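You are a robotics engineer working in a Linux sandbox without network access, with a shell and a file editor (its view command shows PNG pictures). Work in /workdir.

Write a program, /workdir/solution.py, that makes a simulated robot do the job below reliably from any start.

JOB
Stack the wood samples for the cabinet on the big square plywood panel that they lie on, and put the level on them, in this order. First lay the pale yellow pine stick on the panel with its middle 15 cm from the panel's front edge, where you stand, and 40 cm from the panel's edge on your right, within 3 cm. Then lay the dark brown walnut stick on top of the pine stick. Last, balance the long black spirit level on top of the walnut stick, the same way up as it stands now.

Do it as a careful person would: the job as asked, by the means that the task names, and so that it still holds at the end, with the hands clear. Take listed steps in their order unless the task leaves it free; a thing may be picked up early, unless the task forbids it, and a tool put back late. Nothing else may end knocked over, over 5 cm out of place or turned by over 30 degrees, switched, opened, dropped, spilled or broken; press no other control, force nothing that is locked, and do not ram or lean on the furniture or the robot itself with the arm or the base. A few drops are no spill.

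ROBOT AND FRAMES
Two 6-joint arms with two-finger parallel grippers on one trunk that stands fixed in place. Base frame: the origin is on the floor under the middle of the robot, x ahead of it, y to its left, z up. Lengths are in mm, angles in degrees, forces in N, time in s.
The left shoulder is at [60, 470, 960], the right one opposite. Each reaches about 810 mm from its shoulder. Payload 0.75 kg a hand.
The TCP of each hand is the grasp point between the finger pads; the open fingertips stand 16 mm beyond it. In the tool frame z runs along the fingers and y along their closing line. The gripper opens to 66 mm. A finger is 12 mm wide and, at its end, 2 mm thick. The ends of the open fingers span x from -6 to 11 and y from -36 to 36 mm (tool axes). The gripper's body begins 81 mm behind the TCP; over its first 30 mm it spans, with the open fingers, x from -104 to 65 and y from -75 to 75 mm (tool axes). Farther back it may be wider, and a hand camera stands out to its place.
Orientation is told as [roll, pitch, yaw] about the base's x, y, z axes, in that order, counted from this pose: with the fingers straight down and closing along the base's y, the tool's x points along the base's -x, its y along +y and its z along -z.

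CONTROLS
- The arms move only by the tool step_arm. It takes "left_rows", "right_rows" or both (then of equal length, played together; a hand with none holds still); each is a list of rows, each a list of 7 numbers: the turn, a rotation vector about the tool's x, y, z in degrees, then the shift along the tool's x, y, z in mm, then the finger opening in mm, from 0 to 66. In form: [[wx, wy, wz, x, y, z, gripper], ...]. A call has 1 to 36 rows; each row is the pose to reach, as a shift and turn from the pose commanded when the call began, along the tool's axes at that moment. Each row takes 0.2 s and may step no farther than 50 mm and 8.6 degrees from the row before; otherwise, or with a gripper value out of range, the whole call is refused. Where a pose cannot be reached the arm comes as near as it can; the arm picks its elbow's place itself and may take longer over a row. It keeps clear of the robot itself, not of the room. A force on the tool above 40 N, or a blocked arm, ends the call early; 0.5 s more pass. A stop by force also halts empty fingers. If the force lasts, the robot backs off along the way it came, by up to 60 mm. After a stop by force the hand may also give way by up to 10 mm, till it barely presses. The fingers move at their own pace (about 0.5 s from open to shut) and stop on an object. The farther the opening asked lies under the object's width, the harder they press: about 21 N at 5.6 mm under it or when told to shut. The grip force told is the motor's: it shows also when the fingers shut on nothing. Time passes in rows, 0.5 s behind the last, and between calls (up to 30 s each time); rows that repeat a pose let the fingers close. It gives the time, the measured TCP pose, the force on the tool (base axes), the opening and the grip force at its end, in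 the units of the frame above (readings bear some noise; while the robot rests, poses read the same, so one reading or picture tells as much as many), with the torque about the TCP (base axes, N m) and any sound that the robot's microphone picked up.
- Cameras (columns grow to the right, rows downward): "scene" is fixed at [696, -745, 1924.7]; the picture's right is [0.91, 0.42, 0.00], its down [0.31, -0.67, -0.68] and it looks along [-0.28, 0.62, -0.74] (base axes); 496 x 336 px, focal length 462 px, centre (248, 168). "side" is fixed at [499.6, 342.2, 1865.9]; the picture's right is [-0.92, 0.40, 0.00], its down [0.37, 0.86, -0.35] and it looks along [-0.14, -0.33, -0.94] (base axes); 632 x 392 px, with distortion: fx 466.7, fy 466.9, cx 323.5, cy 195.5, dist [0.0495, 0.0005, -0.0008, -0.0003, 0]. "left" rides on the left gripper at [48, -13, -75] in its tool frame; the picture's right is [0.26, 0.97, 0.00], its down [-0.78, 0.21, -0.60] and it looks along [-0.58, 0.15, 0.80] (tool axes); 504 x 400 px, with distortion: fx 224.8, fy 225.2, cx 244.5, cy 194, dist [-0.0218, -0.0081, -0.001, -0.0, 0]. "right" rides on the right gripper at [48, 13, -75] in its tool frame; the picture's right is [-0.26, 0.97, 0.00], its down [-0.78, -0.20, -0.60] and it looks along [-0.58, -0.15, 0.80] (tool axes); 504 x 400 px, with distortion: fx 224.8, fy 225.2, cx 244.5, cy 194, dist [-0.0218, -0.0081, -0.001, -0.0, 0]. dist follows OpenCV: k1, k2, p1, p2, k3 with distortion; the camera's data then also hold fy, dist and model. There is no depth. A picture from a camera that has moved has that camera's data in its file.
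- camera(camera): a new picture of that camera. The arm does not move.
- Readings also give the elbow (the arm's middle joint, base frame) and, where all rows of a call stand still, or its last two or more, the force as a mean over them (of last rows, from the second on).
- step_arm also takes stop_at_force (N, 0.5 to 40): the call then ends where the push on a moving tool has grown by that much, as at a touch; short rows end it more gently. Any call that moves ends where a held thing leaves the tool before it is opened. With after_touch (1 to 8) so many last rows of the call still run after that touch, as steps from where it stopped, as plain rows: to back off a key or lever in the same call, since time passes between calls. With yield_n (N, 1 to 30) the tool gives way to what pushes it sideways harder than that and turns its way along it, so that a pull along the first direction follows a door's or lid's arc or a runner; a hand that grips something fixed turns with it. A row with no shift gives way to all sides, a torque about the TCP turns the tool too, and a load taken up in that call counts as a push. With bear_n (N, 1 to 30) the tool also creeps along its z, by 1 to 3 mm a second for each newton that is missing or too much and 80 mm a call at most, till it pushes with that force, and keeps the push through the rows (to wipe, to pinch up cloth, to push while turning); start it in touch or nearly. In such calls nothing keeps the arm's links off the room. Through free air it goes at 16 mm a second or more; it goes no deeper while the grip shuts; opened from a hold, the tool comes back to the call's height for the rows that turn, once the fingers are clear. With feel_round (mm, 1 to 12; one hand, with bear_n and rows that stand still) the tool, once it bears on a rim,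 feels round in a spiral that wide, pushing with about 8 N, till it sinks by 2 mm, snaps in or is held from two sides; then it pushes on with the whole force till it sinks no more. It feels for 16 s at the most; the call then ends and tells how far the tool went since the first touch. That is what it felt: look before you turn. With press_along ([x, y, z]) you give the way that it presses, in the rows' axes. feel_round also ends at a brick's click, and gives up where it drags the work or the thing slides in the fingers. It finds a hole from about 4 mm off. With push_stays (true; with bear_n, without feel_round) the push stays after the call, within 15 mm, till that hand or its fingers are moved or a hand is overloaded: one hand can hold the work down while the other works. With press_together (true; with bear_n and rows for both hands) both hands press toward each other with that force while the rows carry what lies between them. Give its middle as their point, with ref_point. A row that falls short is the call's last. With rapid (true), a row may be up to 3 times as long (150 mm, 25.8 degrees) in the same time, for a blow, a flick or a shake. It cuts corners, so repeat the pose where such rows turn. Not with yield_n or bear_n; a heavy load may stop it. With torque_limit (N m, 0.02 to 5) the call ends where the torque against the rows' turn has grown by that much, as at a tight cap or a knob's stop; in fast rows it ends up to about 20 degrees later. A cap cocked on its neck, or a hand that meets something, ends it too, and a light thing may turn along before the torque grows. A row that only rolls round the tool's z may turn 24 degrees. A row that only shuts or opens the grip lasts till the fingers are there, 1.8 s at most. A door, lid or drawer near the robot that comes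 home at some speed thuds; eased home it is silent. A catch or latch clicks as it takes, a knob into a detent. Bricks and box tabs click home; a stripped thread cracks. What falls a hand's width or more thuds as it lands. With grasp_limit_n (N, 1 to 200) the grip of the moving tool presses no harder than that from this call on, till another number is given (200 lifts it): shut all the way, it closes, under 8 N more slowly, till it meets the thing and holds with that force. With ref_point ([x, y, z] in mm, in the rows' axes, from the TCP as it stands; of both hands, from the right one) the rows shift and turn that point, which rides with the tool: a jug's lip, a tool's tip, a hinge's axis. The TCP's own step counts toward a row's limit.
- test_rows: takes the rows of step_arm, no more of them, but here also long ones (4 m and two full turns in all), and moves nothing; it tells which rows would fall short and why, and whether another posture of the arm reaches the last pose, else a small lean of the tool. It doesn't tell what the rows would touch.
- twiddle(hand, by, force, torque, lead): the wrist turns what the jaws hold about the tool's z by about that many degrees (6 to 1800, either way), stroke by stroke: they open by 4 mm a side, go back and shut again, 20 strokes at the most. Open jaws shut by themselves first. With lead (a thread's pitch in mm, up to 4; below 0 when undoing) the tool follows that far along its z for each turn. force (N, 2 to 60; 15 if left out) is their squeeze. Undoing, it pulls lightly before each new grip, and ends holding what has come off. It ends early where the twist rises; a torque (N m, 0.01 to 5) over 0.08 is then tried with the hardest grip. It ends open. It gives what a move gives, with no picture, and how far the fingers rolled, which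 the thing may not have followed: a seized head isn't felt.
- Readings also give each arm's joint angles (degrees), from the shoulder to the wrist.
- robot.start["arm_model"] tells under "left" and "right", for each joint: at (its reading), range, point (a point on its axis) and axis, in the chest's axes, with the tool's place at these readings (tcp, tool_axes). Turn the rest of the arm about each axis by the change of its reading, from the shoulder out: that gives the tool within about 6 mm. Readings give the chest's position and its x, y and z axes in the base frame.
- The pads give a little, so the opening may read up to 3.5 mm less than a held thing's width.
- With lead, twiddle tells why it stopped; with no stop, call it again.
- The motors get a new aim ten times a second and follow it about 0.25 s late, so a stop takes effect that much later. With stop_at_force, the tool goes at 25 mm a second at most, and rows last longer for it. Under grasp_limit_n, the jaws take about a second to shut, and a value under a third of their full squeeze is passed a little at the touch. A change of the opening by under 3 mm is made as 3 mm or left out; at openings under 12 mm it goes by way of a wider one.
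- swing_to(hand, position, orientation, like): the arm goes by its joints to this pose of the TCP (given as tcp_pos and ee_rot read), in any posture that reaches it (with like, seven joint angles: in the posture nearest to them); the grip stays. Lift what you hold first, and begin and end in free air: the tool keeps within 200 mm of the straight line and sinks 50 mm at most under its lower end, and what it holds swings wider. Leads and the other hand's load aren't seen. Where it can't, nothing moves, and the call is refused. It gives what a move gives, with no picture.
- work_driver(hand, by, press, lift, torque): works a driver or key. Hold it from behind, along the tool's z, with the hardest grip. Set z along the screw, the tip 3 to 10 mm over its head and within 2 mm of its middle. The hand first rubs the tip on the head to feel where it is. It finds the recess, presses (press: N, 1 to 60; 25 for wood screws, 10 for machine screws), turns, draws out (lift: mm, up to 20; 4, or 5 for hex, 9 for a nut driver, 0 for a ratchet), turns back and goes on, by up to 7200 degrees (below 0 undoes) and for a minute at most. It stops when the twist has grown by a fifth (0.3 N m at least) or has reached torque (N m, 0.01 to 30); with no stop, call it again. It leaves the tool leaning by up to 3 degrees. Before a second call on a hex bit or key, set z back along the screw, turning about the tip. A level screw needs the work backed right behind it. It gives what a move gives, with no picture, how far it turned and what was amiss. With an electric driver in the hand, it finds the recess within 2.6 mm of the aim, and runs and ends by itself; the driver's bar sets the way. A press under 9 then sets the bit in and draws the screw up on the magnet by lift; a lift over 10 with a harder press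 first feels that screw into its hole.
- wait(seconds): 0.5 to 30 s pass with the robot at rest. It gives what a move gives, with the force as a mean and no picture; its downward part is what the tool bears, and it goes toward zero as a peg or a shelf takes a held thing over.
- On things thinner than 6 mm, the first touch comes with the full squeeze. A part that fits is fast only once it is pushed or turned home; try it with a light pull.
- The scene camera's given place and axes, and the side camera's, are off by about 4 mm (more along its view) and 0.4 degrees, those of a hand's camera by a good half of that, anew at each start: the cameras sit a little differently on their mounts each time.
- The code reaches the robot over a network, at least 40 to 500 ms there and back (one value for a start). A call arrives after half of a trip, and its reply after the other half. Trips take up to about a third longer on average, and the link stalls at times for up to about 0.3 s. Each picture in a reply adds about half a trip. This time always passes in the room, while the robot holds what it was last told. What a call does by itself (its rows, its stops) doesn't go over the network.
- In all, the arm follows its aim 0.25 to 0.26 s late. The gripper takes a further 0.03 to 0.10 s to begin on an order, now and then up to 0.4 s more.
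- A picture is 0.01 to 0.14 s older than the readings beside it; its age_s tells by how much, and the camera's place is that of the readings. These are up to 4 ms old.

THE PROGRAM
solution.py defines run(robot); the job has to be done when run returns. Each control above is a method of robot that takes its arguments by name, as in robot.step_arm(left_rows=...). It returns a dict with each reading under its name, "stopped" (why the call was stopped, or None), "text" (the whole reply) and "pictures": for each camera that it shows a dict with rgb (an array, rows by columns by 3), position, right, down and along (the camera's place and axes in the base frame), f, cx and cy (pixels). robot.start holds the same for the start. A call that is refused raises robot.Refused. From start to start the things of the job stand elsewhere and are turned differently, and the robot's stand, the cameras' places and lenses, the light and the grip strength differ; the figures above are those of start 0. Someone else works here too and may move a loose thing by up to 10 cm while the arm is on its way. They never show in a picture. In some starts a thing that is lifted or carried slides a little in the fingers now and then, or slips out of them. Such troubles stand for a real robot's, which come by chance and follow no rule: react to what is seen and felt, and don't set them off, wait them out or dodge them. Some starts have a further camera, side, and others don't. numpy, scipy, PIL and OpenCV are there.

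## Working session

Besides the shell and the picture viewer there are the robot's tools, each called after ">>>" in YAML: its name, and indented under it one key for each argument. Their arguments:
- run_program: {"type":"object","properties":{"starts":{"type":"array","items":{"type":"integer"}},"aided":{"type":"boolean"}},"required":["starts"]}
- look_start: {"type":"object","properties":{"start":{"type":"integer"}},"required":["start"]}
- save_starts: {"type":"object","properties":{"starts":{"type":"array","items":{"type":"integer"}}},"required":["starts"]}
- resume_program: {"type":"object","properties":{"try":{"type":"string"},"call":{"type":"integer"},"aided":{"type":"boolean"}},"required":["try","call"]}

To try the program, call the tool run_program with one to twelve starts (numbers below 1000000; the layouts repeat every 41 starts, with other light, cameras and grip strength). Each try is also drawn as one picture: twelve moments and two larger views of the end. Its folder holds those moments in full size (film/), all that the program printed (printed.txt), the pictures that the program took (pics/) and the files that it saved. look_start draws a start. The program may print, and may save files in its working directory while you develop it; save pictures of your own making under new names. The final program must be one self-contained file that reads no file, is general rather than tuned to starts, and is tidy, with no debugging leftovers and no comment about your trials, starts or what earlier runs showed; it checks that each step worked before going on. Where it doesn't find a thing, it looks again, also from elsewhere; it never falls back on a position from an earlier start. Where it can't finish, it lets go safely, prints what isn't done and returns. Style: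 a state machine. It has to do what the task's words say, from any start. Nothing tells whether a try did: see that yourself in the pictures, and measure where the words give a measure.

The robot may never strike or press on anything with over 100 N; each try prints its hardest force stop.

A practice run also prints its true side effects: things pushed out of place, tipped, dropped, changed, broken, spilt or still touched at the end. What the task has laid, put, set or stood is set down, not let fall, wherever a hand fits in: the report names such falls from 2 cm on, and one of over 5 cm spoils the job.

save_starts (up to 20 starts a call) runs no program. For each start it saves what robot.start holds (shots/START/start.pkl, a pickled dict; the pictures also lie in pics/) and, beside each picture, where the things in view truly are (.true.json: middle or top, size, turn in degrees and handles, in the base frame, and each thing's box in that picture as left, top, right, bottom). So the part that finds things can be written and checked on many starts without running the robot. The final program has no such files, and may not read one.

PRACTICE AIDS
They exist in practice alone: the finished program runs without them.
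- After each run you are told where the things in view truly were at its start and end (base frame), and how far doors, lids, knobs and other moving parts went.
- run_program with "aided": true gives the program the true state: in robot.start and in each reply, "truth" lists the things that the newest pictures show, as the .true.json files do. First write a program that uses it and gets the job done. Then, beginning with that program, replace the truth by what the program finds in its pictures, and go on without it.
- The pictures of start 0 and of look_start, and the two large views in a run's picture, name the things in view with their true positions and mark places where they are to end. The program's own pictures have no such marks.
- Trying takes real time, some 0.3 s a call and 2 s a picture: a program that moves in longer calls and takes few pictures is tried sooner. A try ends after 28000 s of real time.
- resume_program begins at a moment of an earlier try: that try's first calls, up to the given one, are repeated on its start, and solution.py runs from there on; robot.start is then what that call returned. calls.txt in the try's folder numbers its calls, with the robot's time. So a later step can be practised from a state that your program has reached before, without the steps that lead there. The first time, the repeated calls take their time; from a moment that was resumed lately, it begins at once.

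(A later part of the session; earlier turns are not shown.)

```bash
cd /workdir; wc -l src/*.py; cat src/a_base.py; cat src/c_arm.py
```

```text
  150 src/a_base.py
  454 src/b_vision.py
  219 src/c_arm.py
  246 src/d_world.py
  411 src/e_plan.py
  309 src/f_job.py
 1789 total
"""Stack the pine stick, the walnut stick and the spirit level on the plywood panel.

Lengths are in mm and angles in degrees.  Poses are 4x4 matrices in the base frame.  A thing's
own x runs along its length and its z points up.
"""
import contextlib
import functools
import heapq
import itertools
from dataclasses import dataclass
from enum import Enum, auto

import cv2
import numpy as np
from scipy.spatial.transform import Rotation

ORDER = ("pine", "walnut", "level")
SIZES = {"pine": (170.0, 39.0, 46.0), "walnut": (204.0, 32.0, 30.5), "level": (472.0, 24.0, 46.0)}
PANEL_SIDE = 1525.0
PANEL_TOP = 932.0
GOAL_ON_PANEL = (150.0, 400.0)  # from the front edge, from the right edge
HANDS = ("left", "right")
FULL_OPENING = 66.0

UP = np.array([0.0, 0.0, 1.0])
FINGERS_DOWN = np.diag([-1.0, 1.0, -1.0])
END_FOR_END = np.diag([-1.0, -1.0, 1.0, 1.0])


# ---------------------------------------------------------------- geometry

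def turn(vector):
    return Rotation.from_rotvec(vector, degrees=True).as_matrix()


def turn_of(matrix):
    return Rotation.from_matrix(matrix).as_rotvec(degrees=True)


def make_pose(position, axes=None):
    pose = np.eye(4)
    pose[:3, 3] = position
    if axes is not None:
        pose[:3, :3] = axes
    return pose


def flat_pose(x, y, z, yaw):
    """An upright pose, or many if arrays are given."""
    x, y, z, yaw = np.broadcast_arrays(x, y, z, np.radians(yaw))
    poses = np.zeros(x.shape + (4, 4))
    poses[..., 0, 0] = poses[..., 1, 1] = np.cos(yaw)
    poses[..., 1, 0], poses[..., 0, 1] = np.sin(yaw), -np.sin(yaw)
    poses[..., 2, 2] = poses[..., 3, 3] = 1.0
    poses[..., :3, 3] = np.stack([x, y, z], -1)
    return poses


def inverse(pose):
    return make_pose(-pose[:3, :3].T @ pose[:3, 3], pose[:3, :3].T)


def carry(pose, points):
    """Points given in the axes of a pose, or of each of many poses, in the base frame."""
    if pose.ndim == 2:
        return points @ pose[:3, :3].T + pose[:3, 3]
    return points @ pose[..., :3, :3].swapaxes(-1, -2) + pose[..., None, :3, 3]


def nudged(pose, change):
    """The pose shifted by change[:3] and turned about its own origin by change[3:]."""
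    return make_pose(pose[:3, 3] + change[:3], turn(change[3:]) @ pose[:3, :3])


def raised(pose, height):
    return make_pose(pose[:3, 3] + height * UP, pose[:3, :3])


def at_height(pose, z):
    return raised(pose, z - pose[2, 3])


def change_between(start, end):
    return np.r_[end[:3, 3] - start[:3, 3], turn_of(end[:3, :3] @ start[:3, :3].T)]


def yaw_of(pose):
    return np.degrees(np.arctan2(pose[..., 1, 0], pose[..., 0, 0]))


def wrap(angle, period=360.0):
    return (angle + period / 2) % period - period / 2


def ramp(value, zero, one):
    return np.clip((value - zero) / (one - zero), 0.0, 1.0)


def split(path, most):
    """A path in stretches of about equal length, each of so many poses at the most."""
    return np.array_split(path, -(-len(path) // most))


def box_corners(low, high):
    return np.array(list(itertools.product(*zip(low, high))), float)


@dataclass(eq=False)
class Thing:
    name: str
    size: np.ndarray
    pose: np.ndarray

    @property
    def middle(self):
        return self.pose[:3, 3]

    @property
    def top(self):
        return self.corners()[:, 2].max()

    @property
    def bottom(self):
        return self.corners()[:, 2].min()

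    @property
    def toppled(self):
        """Whether this is the level, lying on its side.  Its vial then looks along its y."""
        return self.name == "level" and self.size[1] > self.size[2]

    def corners(self):
        return carry(self.pose, box_corners(-self.size / 2, self.size / 2))

    def at(self, pose):
        return Thing(self.name, self.size, pose)

    def underside(self, margin=0.0):
        """Points all over the underside, widened by a margin, in the thing's own axes."""
        length, width = self.size[:2] / 2 + margin
        along = np.linspace(-length, length, int(length / 12) + 1)
        across = (-width, 0.0, width) if margin else (-width, width)
        return np.array(list(itertools.product(along, across, (-self.size[2] / 2,))))

    def offset_on(self, other):
        """The middle's place in the other thing's axes, counted from the middle of its top."""
        return carry(inverse(other.pose), self.middle) - UP * (other.size[2] + self.size[2]) / 2

    def lies_on(self, other):
        along, across, height = self.offset_on(other)
        return abs(along) < other.size[0] / 2 and abs(across) < other.size[1] / 2 + 3 and abs(height) < 8


# ---------------------------------------------------------------- arms

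SAFE_SPAN = 585.0  # from the shoulder to the wrist; the arm is straight at about 605
STRETCHED = 550.0  # span from which the joints' friction can read as a force that stops the arm


def tool_axes(heading, pitch=0.0):
    """Fingers down, leaning by pitch toward the heading."""
    return Rotation.from_euler("ZY", [heading, -pitch], degrees=True).as_matrix() @ FINGERS_DOWN


def heading_of(tool):
    return np.degrees(np.arctan2(-tool[..., 0, 1], tool[..., 1, 1]))


@functools.lru_cache(maxsize=None)
def gripper_points(opening):
    """Points all over the fingers and just under the gripper's body, in tool axes."""
    points = []
    for side in (-1, 1):
        tip, root, top = finger_corners(side, opening).reshape(3, 8, 3)[:, ::2]
        points += [tip + share * (root - tip) for share in (0, 0.15, 0.3, 0.5, 0.75, 1)] + [top]
    for xs, ys, zs in (((-50, -20, 10, 40), np.linspace(-75, 75, 7), (-73,)),
                       ((-104, -77, 65), (-40, -13, 13, 40), (-73,)), ((-50, -5, 40), (-75, 75), (-100, -130))):
        points.append(list(itertools.product(xs, ys, zs)))
    return np.vstack(points)


class Arm:
    """One arm: its readings, how far the tool truly lies from them, and what it holds."""

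    def __init__(self, hand, start):
        self.hand = hand
        model = start["arm_model"][hand]
        joints = np.array(model["point"])
        self.shoulder = joints[1] + start["chest position"]
        self.upper = np.linalg.norm(joints[3] - joints[1])
        self.fore = np.linalg.norm(joints[5] - joints[3])
        self.tool_length = np.linalg.norm(model["tcp"] - joints[5])
        self.outward = np.sign(self.shoulder[1])
        self.parked = make_pose((*self.shoulder[:2] + (160, 130 * self.outward), PANEL_TOP + 220), tool_axes(0))
        self.error = np.zeros(6)
        self.doubt = np.linalg.inv(spread(9.0, 2.5))
        self.opening = FULL_OPENING
        self.held = None
        self.in_tool = None
        self.read(start)
        self.checked_at = self.reading
        self.camera_in_tool = inverse(self.reading) @ camera_pose(start["pictures"][hand])

    def read(self, reply):
        angles = Rotation.from_euler("xyz", reply[self.hand + "_ee_rot"], degrees=True)
        self.reading = make_pose(reply[self.hand + "_tcp_pos"], angles.as_matrix() @ FINGERS_DOWN)
        self.width = reply[self.hand + "_width"]
        self.lift_force = reply[self.hand + "_ft_force"][2]
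        self.elbow = np.array(reply[self.hand + "_elbow"])
        if self.held:
            self.held.pose = self.tool @ self.in_tool

    @property
    def tool(self):
        return nudged(self.reading, self.error)

    def reading_for(self, tool):
        """The reading at which the tool truly has this pose, as far as the arm reaches.

        High over the things the exact place does not matter, so the arm stays more bent there.
        """
        reading = make_pose(tool[:3, 3] - self.error[:3], turn(-self.error[3:]) @ tool[:3, :3])
        return self.pulled_in(reading, SAFE_SPAN + 7 - 12 * ramp(tool[2, 3] - PANEL_TOP, 135, 155))

    @property
    def stretched(self):
        return np.linalg.norm(self.wrist(self.reading) - self.shoulder) > STRETCHED

    def grips(self, thing):
        return -5 < self.width - thing.size[1] < 7

    def take_up(self, thing):
        """The fingers have shut on a thing, which has squared it up between their pads."""
        in_tool = inverse(self.tool) @ thing.pose
        across = in_tool[:3, 1]
        square = Rotation.align_vectors([(0, np.sign(across[1]), 0)], [across])[0].as_matrix()
        grasp_point = carry(inverse(in_tool), np.zeros(3)) * (1, 0, 1)
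        self.in_tool = make_pose(np.zeros(3), square @ in_tool[:3, :3]) @ make_pose(-grasp_point)
        self.held = thing
        thing.pose = self.tool @ self.in_tool

    def prior(self):
        """What is known of the tool's true pose; the error drifts as the posture changes."""
        moved = change_between(self.checked_at, self.reading)
        change = min(1.0, np.linalg.norm(moved[:3]) / 250 + np.linalg.norm(moved[3:]) / 120)
        return self.tool, np.linalg.inv(self.doubt + np.linalg.inv(spread(1 + 4 * change, 0.2 + 0.9 * change)))

    def wrist(self, tools):
        return tools[..., :3, 3] - self.tool_length * tools[..., :3, 2]

    def twist(self, tools):
        """Heading of the tool, counted from the direction in which the arm points."""
        out = self.wrist(tools) - self.shoulder
        return wrap(heading_of(tools) - np.degrees(np.arctan2(out[..., 1], out[..., 0])))

    def slack(self, tools):
        """By how much poses lie within reach and within the joints' ranges (mm; below 0: beyond)."""
        out = self.wrist(tools) - self.shoulder
        span, flat = np.linalg.norm(out, axis=-1), np.linalg.norm(out[..., :2], axis=-1)
        cosine = (span ** 2 + self.fore ** 2 - self.upper ** 2) / (2 * span * self.fore)
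        slope = np.arctan2(out[..., 2], flat) - np.arccos(np.clip(cosine, -1, 1))
        fingers = tools[..., :3, 2]
        level = (out[..., :2] * fingers[..., :2]).sum(-1) / flat
        bend = np.degrees(np.arccos(np.clip(np.cos(slope) * level + np.sin(slope) * fingers[..., 2], -1, 1)))
        return np.min([SAFE_SPAN - span, flat - 130, 3 * (124 - bend), 3 * (bend - 20),
                       3 * (140 - np.abs(self.twist(tools)))], 0)

    def pulled_in(self, tools, span=SAFE_SPAN):
        """The poses, drawn level toward the shoulder where the wrist would lie beyond this span."""
        out = self.wrist(tools) - self.shoulder
        flat = np.linalg.norm(out[..., :2], axis=-1, keepdims=True)
        allowed = np.sqrt(np.maximum(span ** 2 - out[..., 2:] ** 2, 0))
        tools = tools.copy()
        tools[..., :2, 3] -= out[..., :2] * np.maximum(1 - allowed / flat, 0)
        return tools

    def between(self, start, end, step, angle):
        """Poses from start (left out) to end, turning the way round that the wrist allows."""
        swing = wrap(heading_of(end) - heading_of(start))
        swing += 360 * np.round((self.twist(end) - self.twist(start) - swing) / 360)
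        rest = turn_of((turn(swing * UP) @ start[:3, :3]).T @ end[:3, :3])
        shift = end[:3, 3] - start[:3, 3]
        count = int(np.ceil(max(np.linalg.norm(shift) / step, (abs(swing) + np.linalg.norm(rest)) / angle, 1)))
        shares = np.arange(1, count + 1)[:, None] / count
        poses = np.tile(np.eye(4), (count, 1, 1))
        poses[:, :3, 3] = start[:3, 3] + shares * shift
        poses[:, :3, :3] = turn(shares * swing * UP) @ start[:3, :3] @ turn(shares * rest)
        return poses

    def hulls(self, with_links):
        """Convex pieces that together enclose the arm."""
        pieces = [carry(self.tool, finger_corners(side, self.width)) for side in (-1, 1)]
        if with_links:
            pieces += [carry(self.tool, box_corners(low, high)) for low, high in (
                ((-50, -78, -130), (35, 78, -75)), ((-108, -35, -145), (65, 35, -70)),
                ((-35, -35, -230), (35, 35, -110)))]
            for a, b in ((self.shoulder, self.elbow), (self.elbow, self.wrist(self.tool))):
                pieces.append(np.vstack([box_corners(end - 38, end + 38) for end in (a, b)]))
        return pieces


class Upset(Exception):
    """A step did not go as planned; the robot has to make itself safe and look again."""


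class Body:
    """The robot: moves the arms to true poses and takes pictures."""

    def __init__(self, robot):
        self.robot = robot
        self.arms = {hand: Arm(hand, robot.start) for hand in HANDS}
        self.fixed_cameras = [name for name in robot.start["pictures"] if name not in HANDS]
        self.first_views = [View(name, robot.start["pictures"][name], np.eye(4)) for name in self.fixed_cameras]

    def play(self, arm, poses, rests=1):
        """Play true poses in one call; False if a stretched arm has stopped on force.

        The rows count from where the tool is, which makes up for what the soft joints left of the last call.
        """
        readings = [arm.reading] + [arm.reading_for(pose) for pose in [*poses] + [poses[-1]] * rests]
        steps = inverse(arm.reading) @ np.vstack([arm.between(a, b, 48, 8.4) for a, b in zip(readings, readings[1:])])
        rows = [[float(value) for value in (*turn_of(step[:3, :3]), *step[:3, 3], arm.opening)] for step in steps]
        try:
            reply = self.robot.step_arm(**{arm.hand + "_rows": rows})
        except self.robot.Refused as refusal:
            raise Upset(f"a move of the {arm.hand} arm was refused: {refusal}") from None
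        for each in self.arms.values():
            each.read(reply)
        if reply["stopped"] and not ("force" in reply["stopped"] and arm.stretched):
            raise Upset(f"the {arm.hand} arm stopped: {reply['stopped']}")
        if any("out of reach" in key for key in reply) and self.miss(arm, poses[-1]) > 25:
            raise Upset(f"the {arm.hand} arm could not reach where it was sent")
        return not reply["stopped"]

    def move(self, arm, target, step=25.0, angle=5.0, rests=1):
        """Go straight to a pose, and go on a few times if friction stops the arm on the way."""
        for _ in range(3):
            if all(self.play(arm, part, rests) for part in split(arm.between(arm.tool, target, step, angle), 12)):
                return
        raise Upset(f"the {arm.hand} arm kept stopping on force")

    def miss(self, arm, target):
        """How far the tool is from a pose; a degree counts as 2.5 mm."""
        left = change_between(arm.reading, arm.reading_for(target))
        return max(np.linalg.norm(left[:3]), 2.5 * np.linalg.norm(left[3:]))

    def settle(self, arm, target, tolerance=2.5, tries=3):
        for _ in range(tries):
            if self.miss(arm, target) > tolerance:
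                self.move(arm, target, 10.0, 3.0)

    def rise(self, arm, z, step=15.0):
        """Go straight up till the tool really is at this height."""
        target = at_height(arm.tool, z + 3)
        for _ in range(4):
            if arm.tool[2, 3] < z - 3:
                self.move(arm, target, step)

    def grip(self, arm, opening):
        arm.opening = opening
        self.move(arm, arm.tool, rests=3)

    def view(self, name):
        picture = self.robot.camera(camera=name)["pictures"][name]
        if name not in HANDS:
            return View(name, picture, np.eye(4))
        arm = self.arms[name]
        view = View(name, picture, arm.camera_in_tool)
        arm.reading = view.told
        return view
```

```bash
cd /workdir; cat src/e_plan.py
```

```text
# ---------------------------------------------------------------- planning

FINGERTIP_DROP = 19.0  # of the fingertips' lowest corner, under the grasp point
TIP_GAP = 6.0  # between the fingertips and the foot of what they hold
ROLLS = np.array([0, -14, 14, -28, 28, -41, 41])  # a rolled grasp reaches farther; only for dragging
CORNER_ROLL = 18.0  # of a grasp across the corners of the toppled level
TURN_UP = 72.0  # the toppled level falls onto its foot from 63 degrees on
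LIFT_COST, DRAG_COST = 1.0, 0.9
HEADROOM = 40.0  # under a carried thing
GOAL_TOLERANCE = 15.0
SPOTS = flat_pose(*np.meshgrid(np.arange(290, 700, 35), np.arange(-850, 700, 50), 0.0, np.arange(0, 360, 15),
                               indexing="ij")).reshape(-1, 2, 12, 4, 4)


def hover_height(thing):
    """How far over its grasp the tool has to be for the fingertips to clear the thing."""
    return thing.size[2] - TIP_GAP + 8


def grasp_height(thing, pitch):
    """Of the grasp point over the thing's middle: low, but the camera of a pitched hand has to clear the thing."""
    half = thing.size[2] / 2
    return max(FINGERTIP_DROP + TIP_GAP - half, half - (21 if pitch < 30 else 17))


def leaning(thing, roll):
    """Rolls a grasp so that the lower fingertip is at the thing's foot and both fingers have equal room."""
    _, width, height = thing.size
    cos, sin, side = np.cos(np.radians(roll)), np.sin(np.radians(abs(roll))), -np.sign(roll)
    room = (FULL_OPENING - width * cos - height * sin) / (1 + cos)
    tip = make_pose((0, side * FULL_OPENING / 2, TIP_GAP - height / 2))
    foot = make_pose((0, side * (width / 2 + room), -height / 2), turn([roll, 0, 0]))
    return foot @ inverse(tip) if roll else np.eye(4)


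def rolling_up(thing, side, count):
    """Poses of the toppled level, from where it lies, as it rolls up about one edge; side is that of the vial."""
    edge = make_pose(thing.size * (0, -side, -1) / 2)
    return np.array([edge @ make_pose(np.zeros(3), turn([side * angle, 0, 0])) @ inverse(edge)
                     for angle in np.linspace(0, TURN_UP, count)])


class Holds:
    """The ways to hold a thing: with which arm, how far from its middle, and how pitched."""

    def __init__(self, thing, arms):
        end = thing.size[0] / 2 - 30
        ways = [(shift, pitch, True) for shift in (0, -18, 18, -36) for pitch in (0, 12, 24, 34)]
        ways += [(shift, pitch, False) for shift in (-end, -0.5 * end - 15) for pitch in (0, 18, 34)]
        table = list(itertools.product(arms.values(), ways))
        self.hover = make_pose(UP * hover_height(thing))
        self.arms = [arm for arm, _ in table]
        self.tools = np.array([make_pose((shift, 0, grasp_height(thing, pitch)), tool_axes(0, pitch))
                               for _, (shift, pitch, _) in table])
        slender = thing.size[2] / thing.size[1]  # the fingers can only square up what is slender enough
        self.rolls = ROLLS[np.abs(ROLLS) <= (45 if slender > 1.5 else 15 if slender > 0.9 else 0)]
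        self.leans = np.array([leaning(thing, roll) for roll in self.rolls])
        self.for_righting = [index for index, (_, (_, pitch, lifts)) in enumerate(table) if pitch < 20 and not lifts]
        self.lift_costs = np.array([LIFT_COST + abs(shift) / 200 + (pitch / 60) ** 2 if lifts else np.inf
                                    for _, (shift, pitch, lifts) in table])
        self.drag_costs = np.array([DRAG_COST + (pitch / 70) ** 2 for _, (_, pitch, _) in table])
        self.spots = SPOTS.copy()
        self.spots[..., 2, 3] = PANEL_TOP + thing.size[2] / 2
        self.spot_costs = self.reach_costs(self.spots, 12.0)

    def reach_costs(self, poses, margin=0.0):
        """What reaching each hold costs with the thing at each pose; holds come last."""
        slack = np.stack([arm.slack(poses @ (self.hover @ tool)) for arm, tool in zip(self.arms, self.tools)], -1)
        return np.where(slack > margin, 0.3 * ramp(slack, 50, 0) ** 2, np.inf)


@dataclass(eq=False)
class Move:
    """Take a thing from where it is to a target pose."""
    thing: Thing
    arm: Arm
    hold: np.ndarray  # the tool's pose in the thing's axes
    lean: np.ndarray  # rolls the hold while the thing is grasped
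    target: np.ndarray
    dragged: bool
    cost: float
    support: str = None  # the name of the thing that it is to lie on
    opening: float = FULL_OPENING
    release_opening: float = FULL_OPENING
    travel_z: float = 0.0  # of the thing's middle, while it is carried
    vial_side: int = 0  # along the thing's y, if this move stands the toppled level up

    def grasp(self, pose, above=0.0):
        return pose @ self.lean @ raised(self.hold, above)


class Surroundings:
    """What a thing and the hand that moves it must keep clear of."""

    def __init__(self, fixed, others, leeway=0.0):
        self.tight, self.roomy = (np.maximum(heights, footprints(others, max(margin, 3 + leeway)))
                                  for margin, heights in fixed)

    def clear(self, points, roomy=False, headroom=0.0):
        """Whether each set of points passes over everything that stands on the panel."""
        heights = look_up(self.roomy if roomy else self.tight, points)
        return np.all((heights == 0) | (points[..., 2] > PANEL_TOP + heights + headroom), -1)

    def opening_for(self, thing, tool):
        """How wide the fingers may open round the thing here, and what a tight place costs."""
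        rolled = abs(tool[2, 1]) > 0.1
        for room, roomy, cost in ((30, True, 0.0), (30, False, 0.4), (18, False, 1.0)):
            opening = FULL_OPENING if rolled else min(FULL_OPENING, thing.size[1] + room)
            if self.clear(carry(tool, gripper_points(opening)), roomy):
                return opening, cost
        return FULL_OPENING, np.inf


def layers_done(things, goal):
    """How many things, from the pine up, lie as they should."""
    pine, walnut, level = (things[name] for name in ORDER)
    checks = [np.linalg.norm(pine.middle[:2] - goal[:2]) < GOAL_TOLERANCE and pine.top < PANEL_TOP + 55]
    for upper, lower in ((walnut, pine), (level, walnut)):
        along, across, _ = upper.offset_on(lower)
        centred = abs(along) < 30 and abs(across) < 0.33 * lower.size[1]
        checks.append(upper.lies_on(lower) and centred and not upper.toppled)
    return (checks + [False]).index(False)


class Planner:
    """Searches for the cheapest sequence of moves that builds the stack.

    The stack may have any heading.  Things that are in the way, or that no hand can take straight to
    the stack, are first lifted or dragged to another spot.
    """

    def __init__(self, world):
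        self.world = world
        self.arms = world.body.arms
        self.holds = {}
        self.fixed = self.values = None
        self.leeway = 0.0  # extra room for the move in question
        self.moves_left = 0  # of the last plan

    def prepare(self):
        heights = self.world.obstacles.copy()
        for arm in self.arms.values():
            heights[np.linalg.norm(GRID - arm.shoulder[:2], axis=-1) < 120] = 500
        self.fixed = [(margin, cv2.dilate(heights, disc(cells))) for margin, cells in ((3.0, 3), (12.0, 7))]
        self.values = {}

    def holds_of(self, thing):
        key = (thing.name, *thing.size)
        if key not in self.holds:
            self.holds[key] = Holds(thing, self.arms)
        return self.holds[key]

    def shun(self, move):
        """Make the hold of a move that went wrong dearer, so that another is soon tried."""
        holds = self.holds_of(move.thing)
        same = np.isclose(holds.tools, move.hold).all((1, 2)) & [arm is move.arm for arm in holds.arms]
        holds.lift_costs += 0.15 * same
        holds.drag_costs += 0.15 * same

    def surroundings(self, things, *left_out):
        others = [thing for name, thing in things.items() if name not in left_out]
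        return Surroundings(self.fixed, others, self.leeway)

    def stack(self, things, done, yaw):
        """All things as they are to lie in the end."""
        stack = {name: things[name] for name in ORDER[:done]}
        below = things[ORDER[done - 1]] if done else None
        for name in ORDER[done:]:
            place = (*below.middle[:2], below.top) if below else self.world.goal
            below = stack[name] = things[name].at(raised(flat_pose(*place, yaw), things[name].size[2] / 2))
        return stack

    def on_panel(self, thing, poses):
        ends = carry(inverse(self.world.panel.pose) @ poses, np.array([[-0.3], [0.3]]) * thing.size * (1, 0, 0))
        return np.all((ends[..., :2] > 25) & (ends[..., :2] < PANEL_SIDE - 25), (-1, -2))

    def relayed_costs(self, thing, from_hold=np.inf, from_spot=np.inf):
        """What finishing with a thing costs at least if it may go by other spots: from each hold and each spot."""
        holds = self.holds_of(thing)
        reach = holds.spot_costs + np.where(self.on_panel(thing, holds.spots), 0, np.inf)[..., None]
        via = np.inf
        for _ in range(3):
            spot = np.minimum((reach + np.minimum(from_hold, via)).min((1, 3)), from_spot)
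            via = (reach + spot[:, None, :, None]).min((0, 1, 2)) + holds.drag_costs
        return via, spot

    def onward_costs(self, thing, target):
        """What it costs at least to bring a thing to a target: straight from each hold, or relayed."""
        key = (thing.name, *np.round(target[:3, 3]), round(yaw_of(target)))
        if key not in self.values:
            holds = self.holds_of(thing)
            direct = holds.lift_costs + holds.reach_costs(np.array([target, target @ END_FOR_END])).min(0)
            self.values[key] = direct, *self.relayed_costs(thing, from_hold=direct)
        return self.values[key]

    def source_costs(self, thing):
        """What each hold costs where the thing lies: by end, roll and hold."""
        holds = self.holds_of(thing)
        poses = np.array([thing.pose @ holds.leans, thing.pose @ END_FOR_END @ holds.leans])
        return holds.reach_costs(poses) + (holds.rolls[:, None] / 32) ** 2

    def estimates(self, things, done, yaw):
        """For each thing still to be stacked, a guess at its cost as it lies, and if it is moved first."""
        stack = self.stack(things, done, yaw)
        guesses = {}
        for index, name in list(enumerate(ORDER))[done:]:
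            direct, via, _ = self.onward_costs(things[name], stack[name].pose)
            source = self.source_costs(things[name])
            site = footprints([stack[other] for other in ORDER[done:index]], 10)
            in_way = look_up(site, carry(things[name].pose, things[name].underside())).any()
            moved = (source + via).min()
            guesses[name] = (moved if in_way else min(moved, (source[:, 0] + direct).min()), moved)
        return guesses

    def complete(self, move, around, at_target):
        """Check a move against what is in the way, and fill in its openings, height and cost."""
        thing, arm = move.thing, move.arm
        start, end = move.grasp(thing.pose), move.target @ move.hold
        move.opening, tight_start = around.opening_for(thing, start)
        move.release_opening, tight_end = at_target.opening_for(thing, end)
        move.cost += tight_start + tight_end
        if not np.isfinite(move.cost):
            return False
        if move.dragged:
            tools = arm.between(start, end, 10, 2)
            return (arm.slack(tools).min() > 0 and around.clear(carry(tools, gripper_points(thing.size[1]))).all()
                    and around.clear(carry(tools @ inverse(move.hold), thing.underside())).all())
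        body = np.vstack([carry(inverse(move.hold), thing.underside()), gripper_points(thing.size[1])])
        for rise in np.arange(0, 90, 15):
            move.travel_z = max(thing.middle[2], move.target[2, 3]) + HEADROOM + 2 + rise
            up, over = (at_height(pose, move.travel_z) @ move.hold for pose in (thing.pose, move.target))
            across = arm.pulled_in(arm.between(up, over, 20, 3))
            ends = arm.pulled_in(np.vstack([arm.between(start, up, 10, 3), arm.between(end, over, 10, 3)]))
            if (arm.slack(across).min() > -1 and around.clear(carry(across, body), True, HEADROOM).all()
                    and around.clear(carry(ends, body)).all()):
                move.cost += rise / 300
                return True
        return False

    def travel_cost(self, start, ends):
        turned = np.abs(wrap(yaw_of(ends) - yaw_of(start)))
        return np.linalg.norm(ends[..., :2, 3] - start[..., :2, 3], axis=-1) / 2500 + turned / 500

    def stacking(self, things, done, yaw):
        """The best move that lays the next thing on the stack, as a list of one or none."""
        name = ORDER[done]
        thing, target = things[name], self.stack(things, done, yaw)[name].pose
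        around, at_target = self.surroundings(things, name), self.surroundings(things, name, *ORDER[:done])
        if not at_target.clear(carry(target, thing.underside()), True, 12):
            return []
        holds = self.holds_of(thing)
        starts, ends = (np.array([pose, pose @ END_FOR_END]) for pose in (thing.pose, target))
        costs = (holds.reach_costs(starts)[:, None] + holds.reach_costs(ends, self.leeway) + holds.lift_costs
                 + self.travel_cost(starts[:, None], ends)[..., None])
        found = []
        for first, last, hold in zip(*np.unravel_index(np.argsort(costs, None), costs.shape)):
            if costs[first, last, hold] >= min([move.cost for move in found] + [np.inf]):
                break
            move = Move(thing.at(starts[first]), holds.arms[hold], holds.tools[hold], np.eye(4), ends[last], False,
                        costs[first, last, hold], ORDER[done - 1] if done else None)
            if self.complete(move, around, at_target):
                found.append(move)
        return sorted(found, key=lambda move: move.cost)[:1]

    def clearing(self, things, done, yaw, name):
        """A few good moves that take a thing to a better spot for building the stack."""
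        stack = self.stack(things, done, yaw)
        site = [stack[other] for other in ORDER[done:ORDER.index(name)]]
        return self.shifting(things, name, self.onward_costs(things[name], stack[name].pose)[2], site)

    def shifting(self, things, name, onward, site):
        """A few good moves that take a thing to a spot off the site, given what it costs to go on from each."""
        thing, holds = things[name], self.holds_of(things[name])
        around = self.surroundings(things, name)
        kept_free = Surroundings(self.fixed, [other for other in things.values() if other is not thing] + site)
        spots, onward = holds.spots[:, 0], onward.copy()
        near = np.isfinite(onward)
        onward[near] += (np.where(kept_free.clear(carry(spots[near], thing.underside(10)), True), 0, np.inf)
                         + 0.3 * ~kept_free.clear(carry(spots[near], thing.underside(32)), True)
                         + 0.8 * ~look_up(self.world.in_sight, carry(spots[near], thing.underside())).all(-1))
        usable = np.broadcast_to(np.isfinite(onward)[:, None], holds.spots.shape[:3])
        spots, reach = holds.spots[usable], holds.spot_costs[usable]
        onward = np.broadcast_to(onward[:, None], usable.shape)[usable]
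        starts = np.array([thing.pose, thing.pose @ END_FOR_END])
        travel = self.travel_cost(starts[:, None], spots)
        travel[travel < 0.012] = np.inf  # it lies there already
        source = self.source_costs(thing)
        for index in zip(*np.nonzero(np.isfinite(source))):
            tool = starts[index[0]] @ holds.leans[index[1]] @ holds.tools[index[2]]
            source[index] += np.where(np.isfinite(around.opening_for(thing, tool)[1]), 0, np.inf)
        moves = []
        for dragged in (True, False) if thing.bottom < PANEL_TOP + 5 else (False,):
            first = source.min(1) + holds.drag_costs if dragged else source[:, 0] + holds.lift_costs
            costs = first[:, None] + reach + travel[..., None]
            best = costs.argmin(2)
            totals = costs.min(2) + onward
            ends, places = np.unravel_index(np.argsort(totals, None)[:np.isfinite(totals).sum()], totals.shape)
            if dragged:
                smooth = self.slides(thing, starts[ends], spots[places], holds.tools[best[ends, places], 0, 3], around)
                ends, places = ends[smooth], places[smooth]
            found = []
            for end, place in list(zip(ends, places))[:150]:
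                if len(found) < 2 and all(self.travel_cost(move.target, spots[place]) > 0.08 for move in found):
                    hold = best[end, place]
                    lean = holds.leans[source[end, :, hold].argmin() if dragged else 0]
                    move = Move(thing.at(starts[end]), holds.arms[hold], holds.tools[hold], lean, spots[place],
                                dragged, costs[end, place, hold])
                    if self.complete(move, around, around):
                        found.append(move)
            moves += found
        return moves

    def slides(self, thing, starts, ends, shifts, around):
        """Which drags, each gripped at its shift from the middle, keep well clear and on the panel."""
        swing = wrap(yaw_of(ends) - yaw_of(starts))
        grips = [poses[:, :3, 3] + shifts[:, None] * poses[:, :3, 0] for poses in (starts, ends)]
        good = np.abs(swing) < 95
        for share in np.linspace(0.08, 0.92, 11):
            poses = flat_pose(*(grips[0] + share * (grips[1] - grips[0]))[good].T,
                              yaw_of(starts[good]) + share * swing[good])
            poses[:, :3, 3] -= shifts[good, None] * poses[:, :3, 0]
            swept = carry(poses, thing.underside(6 * min(1.0, 3 * share)))
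            good[good] = around.clear(swept, True) & self.on_panel(thing, poses)
        return good

    def rightings(self, level, poses, side, margin):
        """For each hold that can stand the toppled level up, the move and its cost at each of the poses."""
        holds, around = self.holds_of(level), self.surroundings(self.world.things, level.name)
        lean = raised(leaning(level, -side * CORNER_ROLL), -3)
        turns = rolling_up(level, side, 5)
        for hold in holds.for_righting:
            move = Move(level, holds.arms[hold], holds.tools[hold], lean, level.pose, True, 0.0, vial_side=side)
            path = [move.grasp(np.eye(4), hover_height(level)), *move.grasp(turns), move.grasp(turns[-1], 30)]
            tools = poses[..., None, :, :] @ np.array(path)
            slack = move.arm.slack(tools).min(-1)
            good = (slack > margin) & self.on_panel(level, poses)
            good[good] = (around.clear(carry(tools[good], gripper_points(FULL_OPENING)), margin > 0).all(-1)
                          & around.clear(carry(poses[good] @ turns[-1], level.underside(12)), margin > 0))
            yield move, np.where(good, holds.drag_costs[hold] + ramp(slack, 50, 0) / 2, np.inf)

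    def righting(self):
        """The move that stands the toppled level up, or moves that bring it to where that can be done."""
        level, self.leeway = self.world.things["level"], 0.0
        moves = []
        for end, side in ((level, 1), (level.at(level.pose @ END_FOR_END), -1)):
            for move, costs in self.rightings(end, end.pose[None], side, 0.0):
                move.cost = costs[0]
                moves += [move] * bool(np.isfinite(move.cost) and level.bottom < PANEL_TOP + 5)
        if moves:
            return [min(moves, key=lambda move: move.cost)]
        left, right = (np.min([costs for _, costs in self.rightings(level, self.holds_of(level).spots, side, 15.0)], 0)
                       for side in (1, -1))
        either_way = np.minimum(left, right[:, ::-1]).max(1)
        moves = self.shifting(self.world.things, "level", self.relayed_costs(level, from_spot=either_way)[1], [])
        return moves[:1] or None

    def search(self, leeway, patience):
        """The moves that finish the job, or None.  All but the first have this much room to spare."""
        things = dict(self.world.things)
        done = layers_done(things, self.world.goal)
        queue, serial = [], itertools.count()

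        def offer(things, done, yaw, moves):
            spent = sum(move.cost for move in moves)
            guesses = self.estimates(things, done, yaw)
            ahead = sum(as_it_lies for as_it_lies, _ in guesses.values())
            if np.isfinite(ahead):
                extras = {name: moved - as_it_lies + 0.01 for name, (as_it_lies, moved) in guesses.items()}
                for name, extra in ({None: 0.0} | extras).items():
                    if np.isfinite(extra):
                        rank = spent + 1.3 * (ahead + extra)
                        heapq.heappush(queue, (rank, next(serial), things, done, yaw, moves, name))

        if done:
            offer(things, done, yaw_of(things[ORDER[done - 1]].pose), [])
        for yaw in range(0, 180, 10):
            if not done or abs(wrap(yaw - yaw_of(things["pine"].pose), 180)) > 7:
                offer(things, 0, yaw, [])
        for _ in range(patience):
            if not queue:
                break
            *_, things, done, yaw, moves, name = heapq.heappop(queue)
            if done == len(ORDER):
                return moves
            thing = things[name or ORDER[done]]
            if any(other.lies_on(thing) for other in things.values()):
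                continue
            self.leeway = leeway if moves else 0.0
            for move in self.clearing(things, done, yaw, name) if name else self.stacking(things, done, yaw):
                offer(things | {thing.name: thing.at(move.target)}, done + (name is None), yaw, moves + [move])
        return None

    def plan(self):
        """The moves that finish the job, or None.

        Things never land quite as planned, so a plan should leave room; it may use that room up
        where it would otherwise grow longer than the last plan.
        """
        self.prepare()
        if self.world.things["level"].toppled:
            return self.righting()
        plans = []
        for leeway, patience in ((7.0, 500), (3.0, 500), (0.0, 2000)):
            plans += filter(None, [self.search(leeway, patience)])
            if plans and (len(plans[-1]) <= self.moves_left or not self.moves_left):
                break
        best = min(plans, key=len, default=None)
        self.moves_left = len(best) - 1 if best else 0
        return best
```

```bash
cd /workdir; cat src/f_job.py
```

```text
# ---------------------------------------------------------------- the job

MAX_MOVES, MAX_UPSETS, MAX_NEW_GRIPS = 30, 15, 3
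LOOK_HEIGHT = 80.0  # of the tool over its grasp, for the first look
HOVER_GAP = 16.0  # between a held thing and its place, while it is lined up
PRESSING = 8.5  # upward force on the tool that friction in the joints does not account for
LOOKOUTS = (("right", 260, 450, 25), ("left", 300, 400, 35), ("right", 350, 300, 50), ("right", 230, 520, -15),
            ("left", 260, 470, 0))  # hand, x, y outward, heading inward
STEPS = ("the pine stick does not lie at its place on the panel", "the walnut stick does not lie on the pine stick",
         "the level does not rest on the walnut stick")


class State(Enum):
    SURVEY = auto()
    SEARCH = auto()
    PLAN = auto()
    APPROACH = auto()
    GRASP = auto()
    STAND_UP = auto()
    DRAG = auto()
    LIFT = auto()
    CARRY = auto()
    LINE_UP = auto()
    SET_DOWN = auto()
    RELEASE = auto()
    RECOVER = auto()
    GIVE_UP = auto()
    END = auto()


class Job:
    """The state machine.  Each state has a method of its name, which returns the next state."""

    def __init__(self, robot):
        self.body = Body(robot)
        self.world = World(self.body)
        self.planner = Planner(self.world)
        self.move = None
        self.origin = None  # where a lifted thing can be put back
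        self.moves = self.upsets = self.searches = self.new_grips = 0
        self.trouble = "the things did not stay where they were put"

    def run(self):
        state = State.SURVEY
        while state is not State.END:
            state = self.step(state)

    def step(self, state):
        try:
            return getattr(self, state.name.lower())()
        except Upset as upset:
            self.trouble = str(upset)
            self.upsets += 1
            return State.RECOVER if self.upsets <= MAX_UPSETS + 3 else State.GIVE_UP

    # Helpers

    @property
    def arm(self):
        return self.move.arm

    @property
    def clear_height(self):
        """A height of the tool at which the fingers pass over everything."""
        return max([PANEL_TOP + TALL_OBSTACLE] + [thing.top for thing in self.world.things.values()]) + 60

    def park(self, arm):
        if self.body.miss(arm, arm.parked) > 40:
            self.body.rise(arm, self.clear_height)
            self.body.move(arm, arm.parked, 40, 8)

    def look(self, fixed=True):
        moved = self.world.look(self.arm, self.move.thing, fixed)
        if moved:
            raise Upset(f"the {moved[0]} was not where it had been")

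    def check_grip(self):
        if not self.arm.grips(self.move.thing):
            raise Upset(f"the {self.move.thing.name} is not in the fingers")

    def target(self):
        """Where the held thing is to lie, going by where its support has last been seen."""
        move = self.move
        if not move.support:
            return move.target
        support = self.world.things[move.support]
        yaw = yaw_of(move.target) + wrap(yaw_of(support.pose) - yaw_of(move.target), 180)
        return flat_pose(*support.middle[:2], support.top + move.thing.size[2] / 2, yaw)

    def hoist(self, shortfall=0.0):
        """Rise till all of the held thing is at its travelling height, however it sits in the fingers."""
        thing = self.move.thing
        lacking = self.move.travel_z - thing.size[2] / 2 - thing.bottom
        if lacking > shortfall:
            self.body.rise(self.arm, self.arm.tool[2, 3] + lacking)
            self.check_grip()

    def carry_over_target(self):
        """Carry the held thing a stretch at a time, and see after each whether it has slid."""
        arm, height = self.arm, self.move.travel_z
        path = arm.between(arm.tool, at_height(self.target(), height) @ inverse(arm.in_tool), 20, 3) @ arm.in_tool
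        for stretch in split(path, 5):
            self.hoist(8.0)
            self.body.move(arm, at_height(stretch[-1], height) @ inverse(arm.in_tool), 20, 3)
            self.check_grip()
            self.world.watch(arm)

    def tool_over_target(self, gap):
        return raised(self.target() @ inverse(self.arm.in_tool), gap)

    def off_target(self):
        """The held thing's shift and turn from its target, in the target's axes."""
        return change_between(np.eye(4), inverse(self.target()) @ self.move.thing.pose)

    def misfit(self):
        """How badly the held thing is lined up over its target; under 1 is good."""
        along, across, gap, *angles = self.off_target()
        allowed = 3.0 if self.move.support else 6.0
        return max(abs(across) / allowed, abs(along) / 8, gap / (HOVER_GAP + 10), np.linalg.norm(angles) / allowed)

    # States

    def survey(self):
        for arm in self.body.arms.values():
            self.park(arm)
        self.world.survey()
        return State.PLAN

    def search(self):
        """Look over the panel with a hand camera, from another place each time."""
        if self.searches >= 2 * len(LOOKOUTS):
            return State.GIVE_UP
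        hand, x, y, heading = LOOKOUTS[self.searches % len(LOOKOUTS)]
        self.searches += 1
        arm = self.body.arms[hand]
        lookout = make_pose((x, y * arm.outward, PANEL_TOP + 290), tool_axes(-heading * arm.outward, 12))
        self.body.move(arm, lookout, 40, 8)
        self.world.survey(arm)
        self.park(arm)
        return State.PLAN

    def plan(self):
        if not self.world.complete:
            self.trouble = "not all of the things and the panel's corner could be found"
            return State.SEARCH
        if layers_done(self.world.things, self.world.goal) == len(ORDER):
            return State.END
        if self.moves >= MAX_MOVES or self.upsets >= MAX_UPSETS:
            return State.GIVE_UP
        moves = self.planner.plan()
        if not moves:
            self.trouble = "no way was found to bring the things to the stack"
            return State.SEARCH
        self.move = moves[0]
        self.origin = None if self.move.dragged else self.move.thing.pose
        self.moves += 1
        self.searches = 0
        self.world.things[self.move.thing.name] = self.move.thing
        return State.APPROACH

    def approach(self):
        move, arm, thing = self.move, self.arm, self.move.thing
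        arm.opening = move.opening
        high = move.grasp(thing.pose, LOOK_HEIGHT)
        self.body.move(arm, at_height(high, max(self.clear_height, high[2, 3]) + 15), 40, 8)
        self.body.move(arm, high)
        self.look()
        hover = move.grasp(thing.pose, hover_height(thing))
        self.body.move(arm, hover, 15)
        self.body.settle(arm, hover, 4.0)
        self.look(fixed=False)
        self.body.settle(arm, move.grasp(thing.pose, hover_height(thing)), 4.0)
        return State.GRASP

    def grasp(self):
        move, arm, thing = self.move, self.arm, self.move.thing
        grasp = move.grasp(thing.pose)
        self.body.move(arm, move.grasp(thing.pose, 12), 10)
        self.body.move(arm, grasp, 5)
        self.body.settle(arm, grasp)
        if self.body.miss(arm, grasp) > 10:
            raise Upset(f"the fingers did not get round the {thing.name}")
        self.body.grip(arm, 0.0)
        self.check_grip()
        if move.vial_side:
            return State.STAND_UP
        arm.take_up(thing)
        return State.DRAG if move.dragged else State.LIFT

    def stand_up(self):
        """Roll the toppled level past its balance point, just over the panel, and let it settle on its foot."""
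        move, arm, thing = self.move, self.arm, self.move.thing
        poses = thing.pose @ rolling_up(thing, move.vial_side, 7)
        for pose in poses:
            self.body.move(arm, raised(move.grasp(pose), 10), 5, 3)
            self.check_grip()
        self.body.settle(arm, raised(move.grasp(poses[-1]), 3), 3.0)
        self.body.grip(arm, FULL_OPENING)
        self.body.move(arm, move.grasp(poses[-1], 35), 6)
        del self.world.things[thing.name]
        return State.SURVEY

    def drag(self):
        """Slide the thing over the panel, easing it up a little so as not to press on it."""
        arm = self.arm
        height = arm.tool[2, 3] + 3
        for stretch in split(arm.between(arm.tool, self.move.target @ self.move.hold, 10, 2), 4):
            self.body.move(arm, at_height(stretch[-1], height), 10, 2)
            self.check_grip()
            if arm.lift_force > PRESSING:
                height = max(height, arm.tool[2, 3] + 5)
        self.body.settle(arm, at_height(stretch[-1], height), 8.0, 2)
        return State.SET_DOWN

    def lift(self):
        thing = self.move.thing
        self.hoist()
        self.look()
        over_top = inverse(self.arm.in_tool)[2, 3] - thing.size[2] / 2
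        if over_top > 6 and self.new_grips < MAX_NEW_GRIPS:
            self.new_grips += 1
            raise Upset(f"the {thing.name} slid down to the fingertips")
        return State.CARRY

    def carry(self):
        self.carry_over_target()
        return State.LINE_UP

    def line_up(self):
        for _ in range(4):
            self.look()
            if self.misfit() < 1:
                return State.SET_DOWN
            for _ in range(6):
                if self.misfit() > 0.7:
                    gap = np.clip(self.off_target()[2], 9.0, HOVER_GAP)
                    self.body.move(self.arm, self.tool_over_target(gap), 10, 3)
            self.check_grip()
        if self.misfit() > 2.5:
            raise Upset(f"the {self.move.thing.name} could not be lined up with its place")
        return State.SET_DOWN

    def set_down(self):
        """Lower the thing in short steps till the arm no longer follows them.

        Friction alone can stall the arm for a while, so a long stall is needed where neither the
        force nor the height tells of a touch.
        """
        arm, lag = self.arm, 0.0
        for _ in range(60):
            gap, height = self.off_target()[2], arm.tool[2, 3]
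            if lag >= (2.5 if gap < 12 and arm.lift_force > PRESSING else 14 if gap < 5 else 45):
                return State.RELEASE
            if gap < -16:
                break
            over = self.tool_over_target(gap) if gap > 7 else arm.tool
            self.body.play(arm, [make_pose(over[:3, 3] - 4 * UP, arm.tool[:3, :3])], rests=2)
            self.check_grip()
            sunk = height - arm.tool[2, 3]
            lag = 0.0 if sunk > 2.5 else lag + 4 - max(sunk, 0)
        raise Upset(f"the {self.move.thing.name} did not come to rest on its place")

    def release(self):
        move, arm, thing = self.move, self.arm, self.move.thing
        arm.held = None
        thing.pose = flat_pose(*thing.middle[:2], self.target()[2, 3], yaw_of(thing.pose))
        self.body.grip(arm, move.release_opening)
        self.body.rise(arm, arm.tool[2, 3] + hover_height(thing), 8.0)
        if thing.toppled:  # the move has not kept track of the vial's side
            del self.world.things[thing.name]
        return State.SURVEY

    def recover(self):
        """Put a thing that is still held back where it was, else right where it is, and look again."""
        if not self.move:
            return State.SURVEY
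        move, arm, thing = self.move, self.arm, self.move.thing
        self.planner.shun(move)
        if not (arm.held and arm.grips(thing)):
            if arm.opening == 0:  # the fingers have missed the thing or lost it
                self.world.things.pop(thing.name, None)
            arm.held = None
            self.body.grip(arm, move.opening)
            return State.SURVEY
        origin, self.origin, move.support = self.origin, None, None
        if origin is None:
            move.target = flat_pose(*thing.middle[:2], PANEL_TOP + thing.size[2] / 2, yaw_of(thing.pose))
            return State.SET_DOWN
        move.target = origin
        if np.linalg.norm(self.off_target()[:2]) > 20 or abs(self.off_target()[5]) > 6:
            self.carry_over_target()
        self.body.move(arm, self.tool_over_target(HOVER_GAP + 8), 10, 3)
        return State.LINE_UP

    def give_up(self):
        for arm in self.body.arms.values():
            with contextlib.suppress(Upset):
                if arm.held:
                    self.body.grip(arm, self.move.opening)
                self.park(arm)
        done = layers_done(self.world.things, self.world.goal) if self.world.complete else 0
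        print(f"Not done: {'; '.join(STEPS[done:])}. The last trouble was that {self.trouble}.")
        return State.END


def run(robot):
    Job(robot).run()
```

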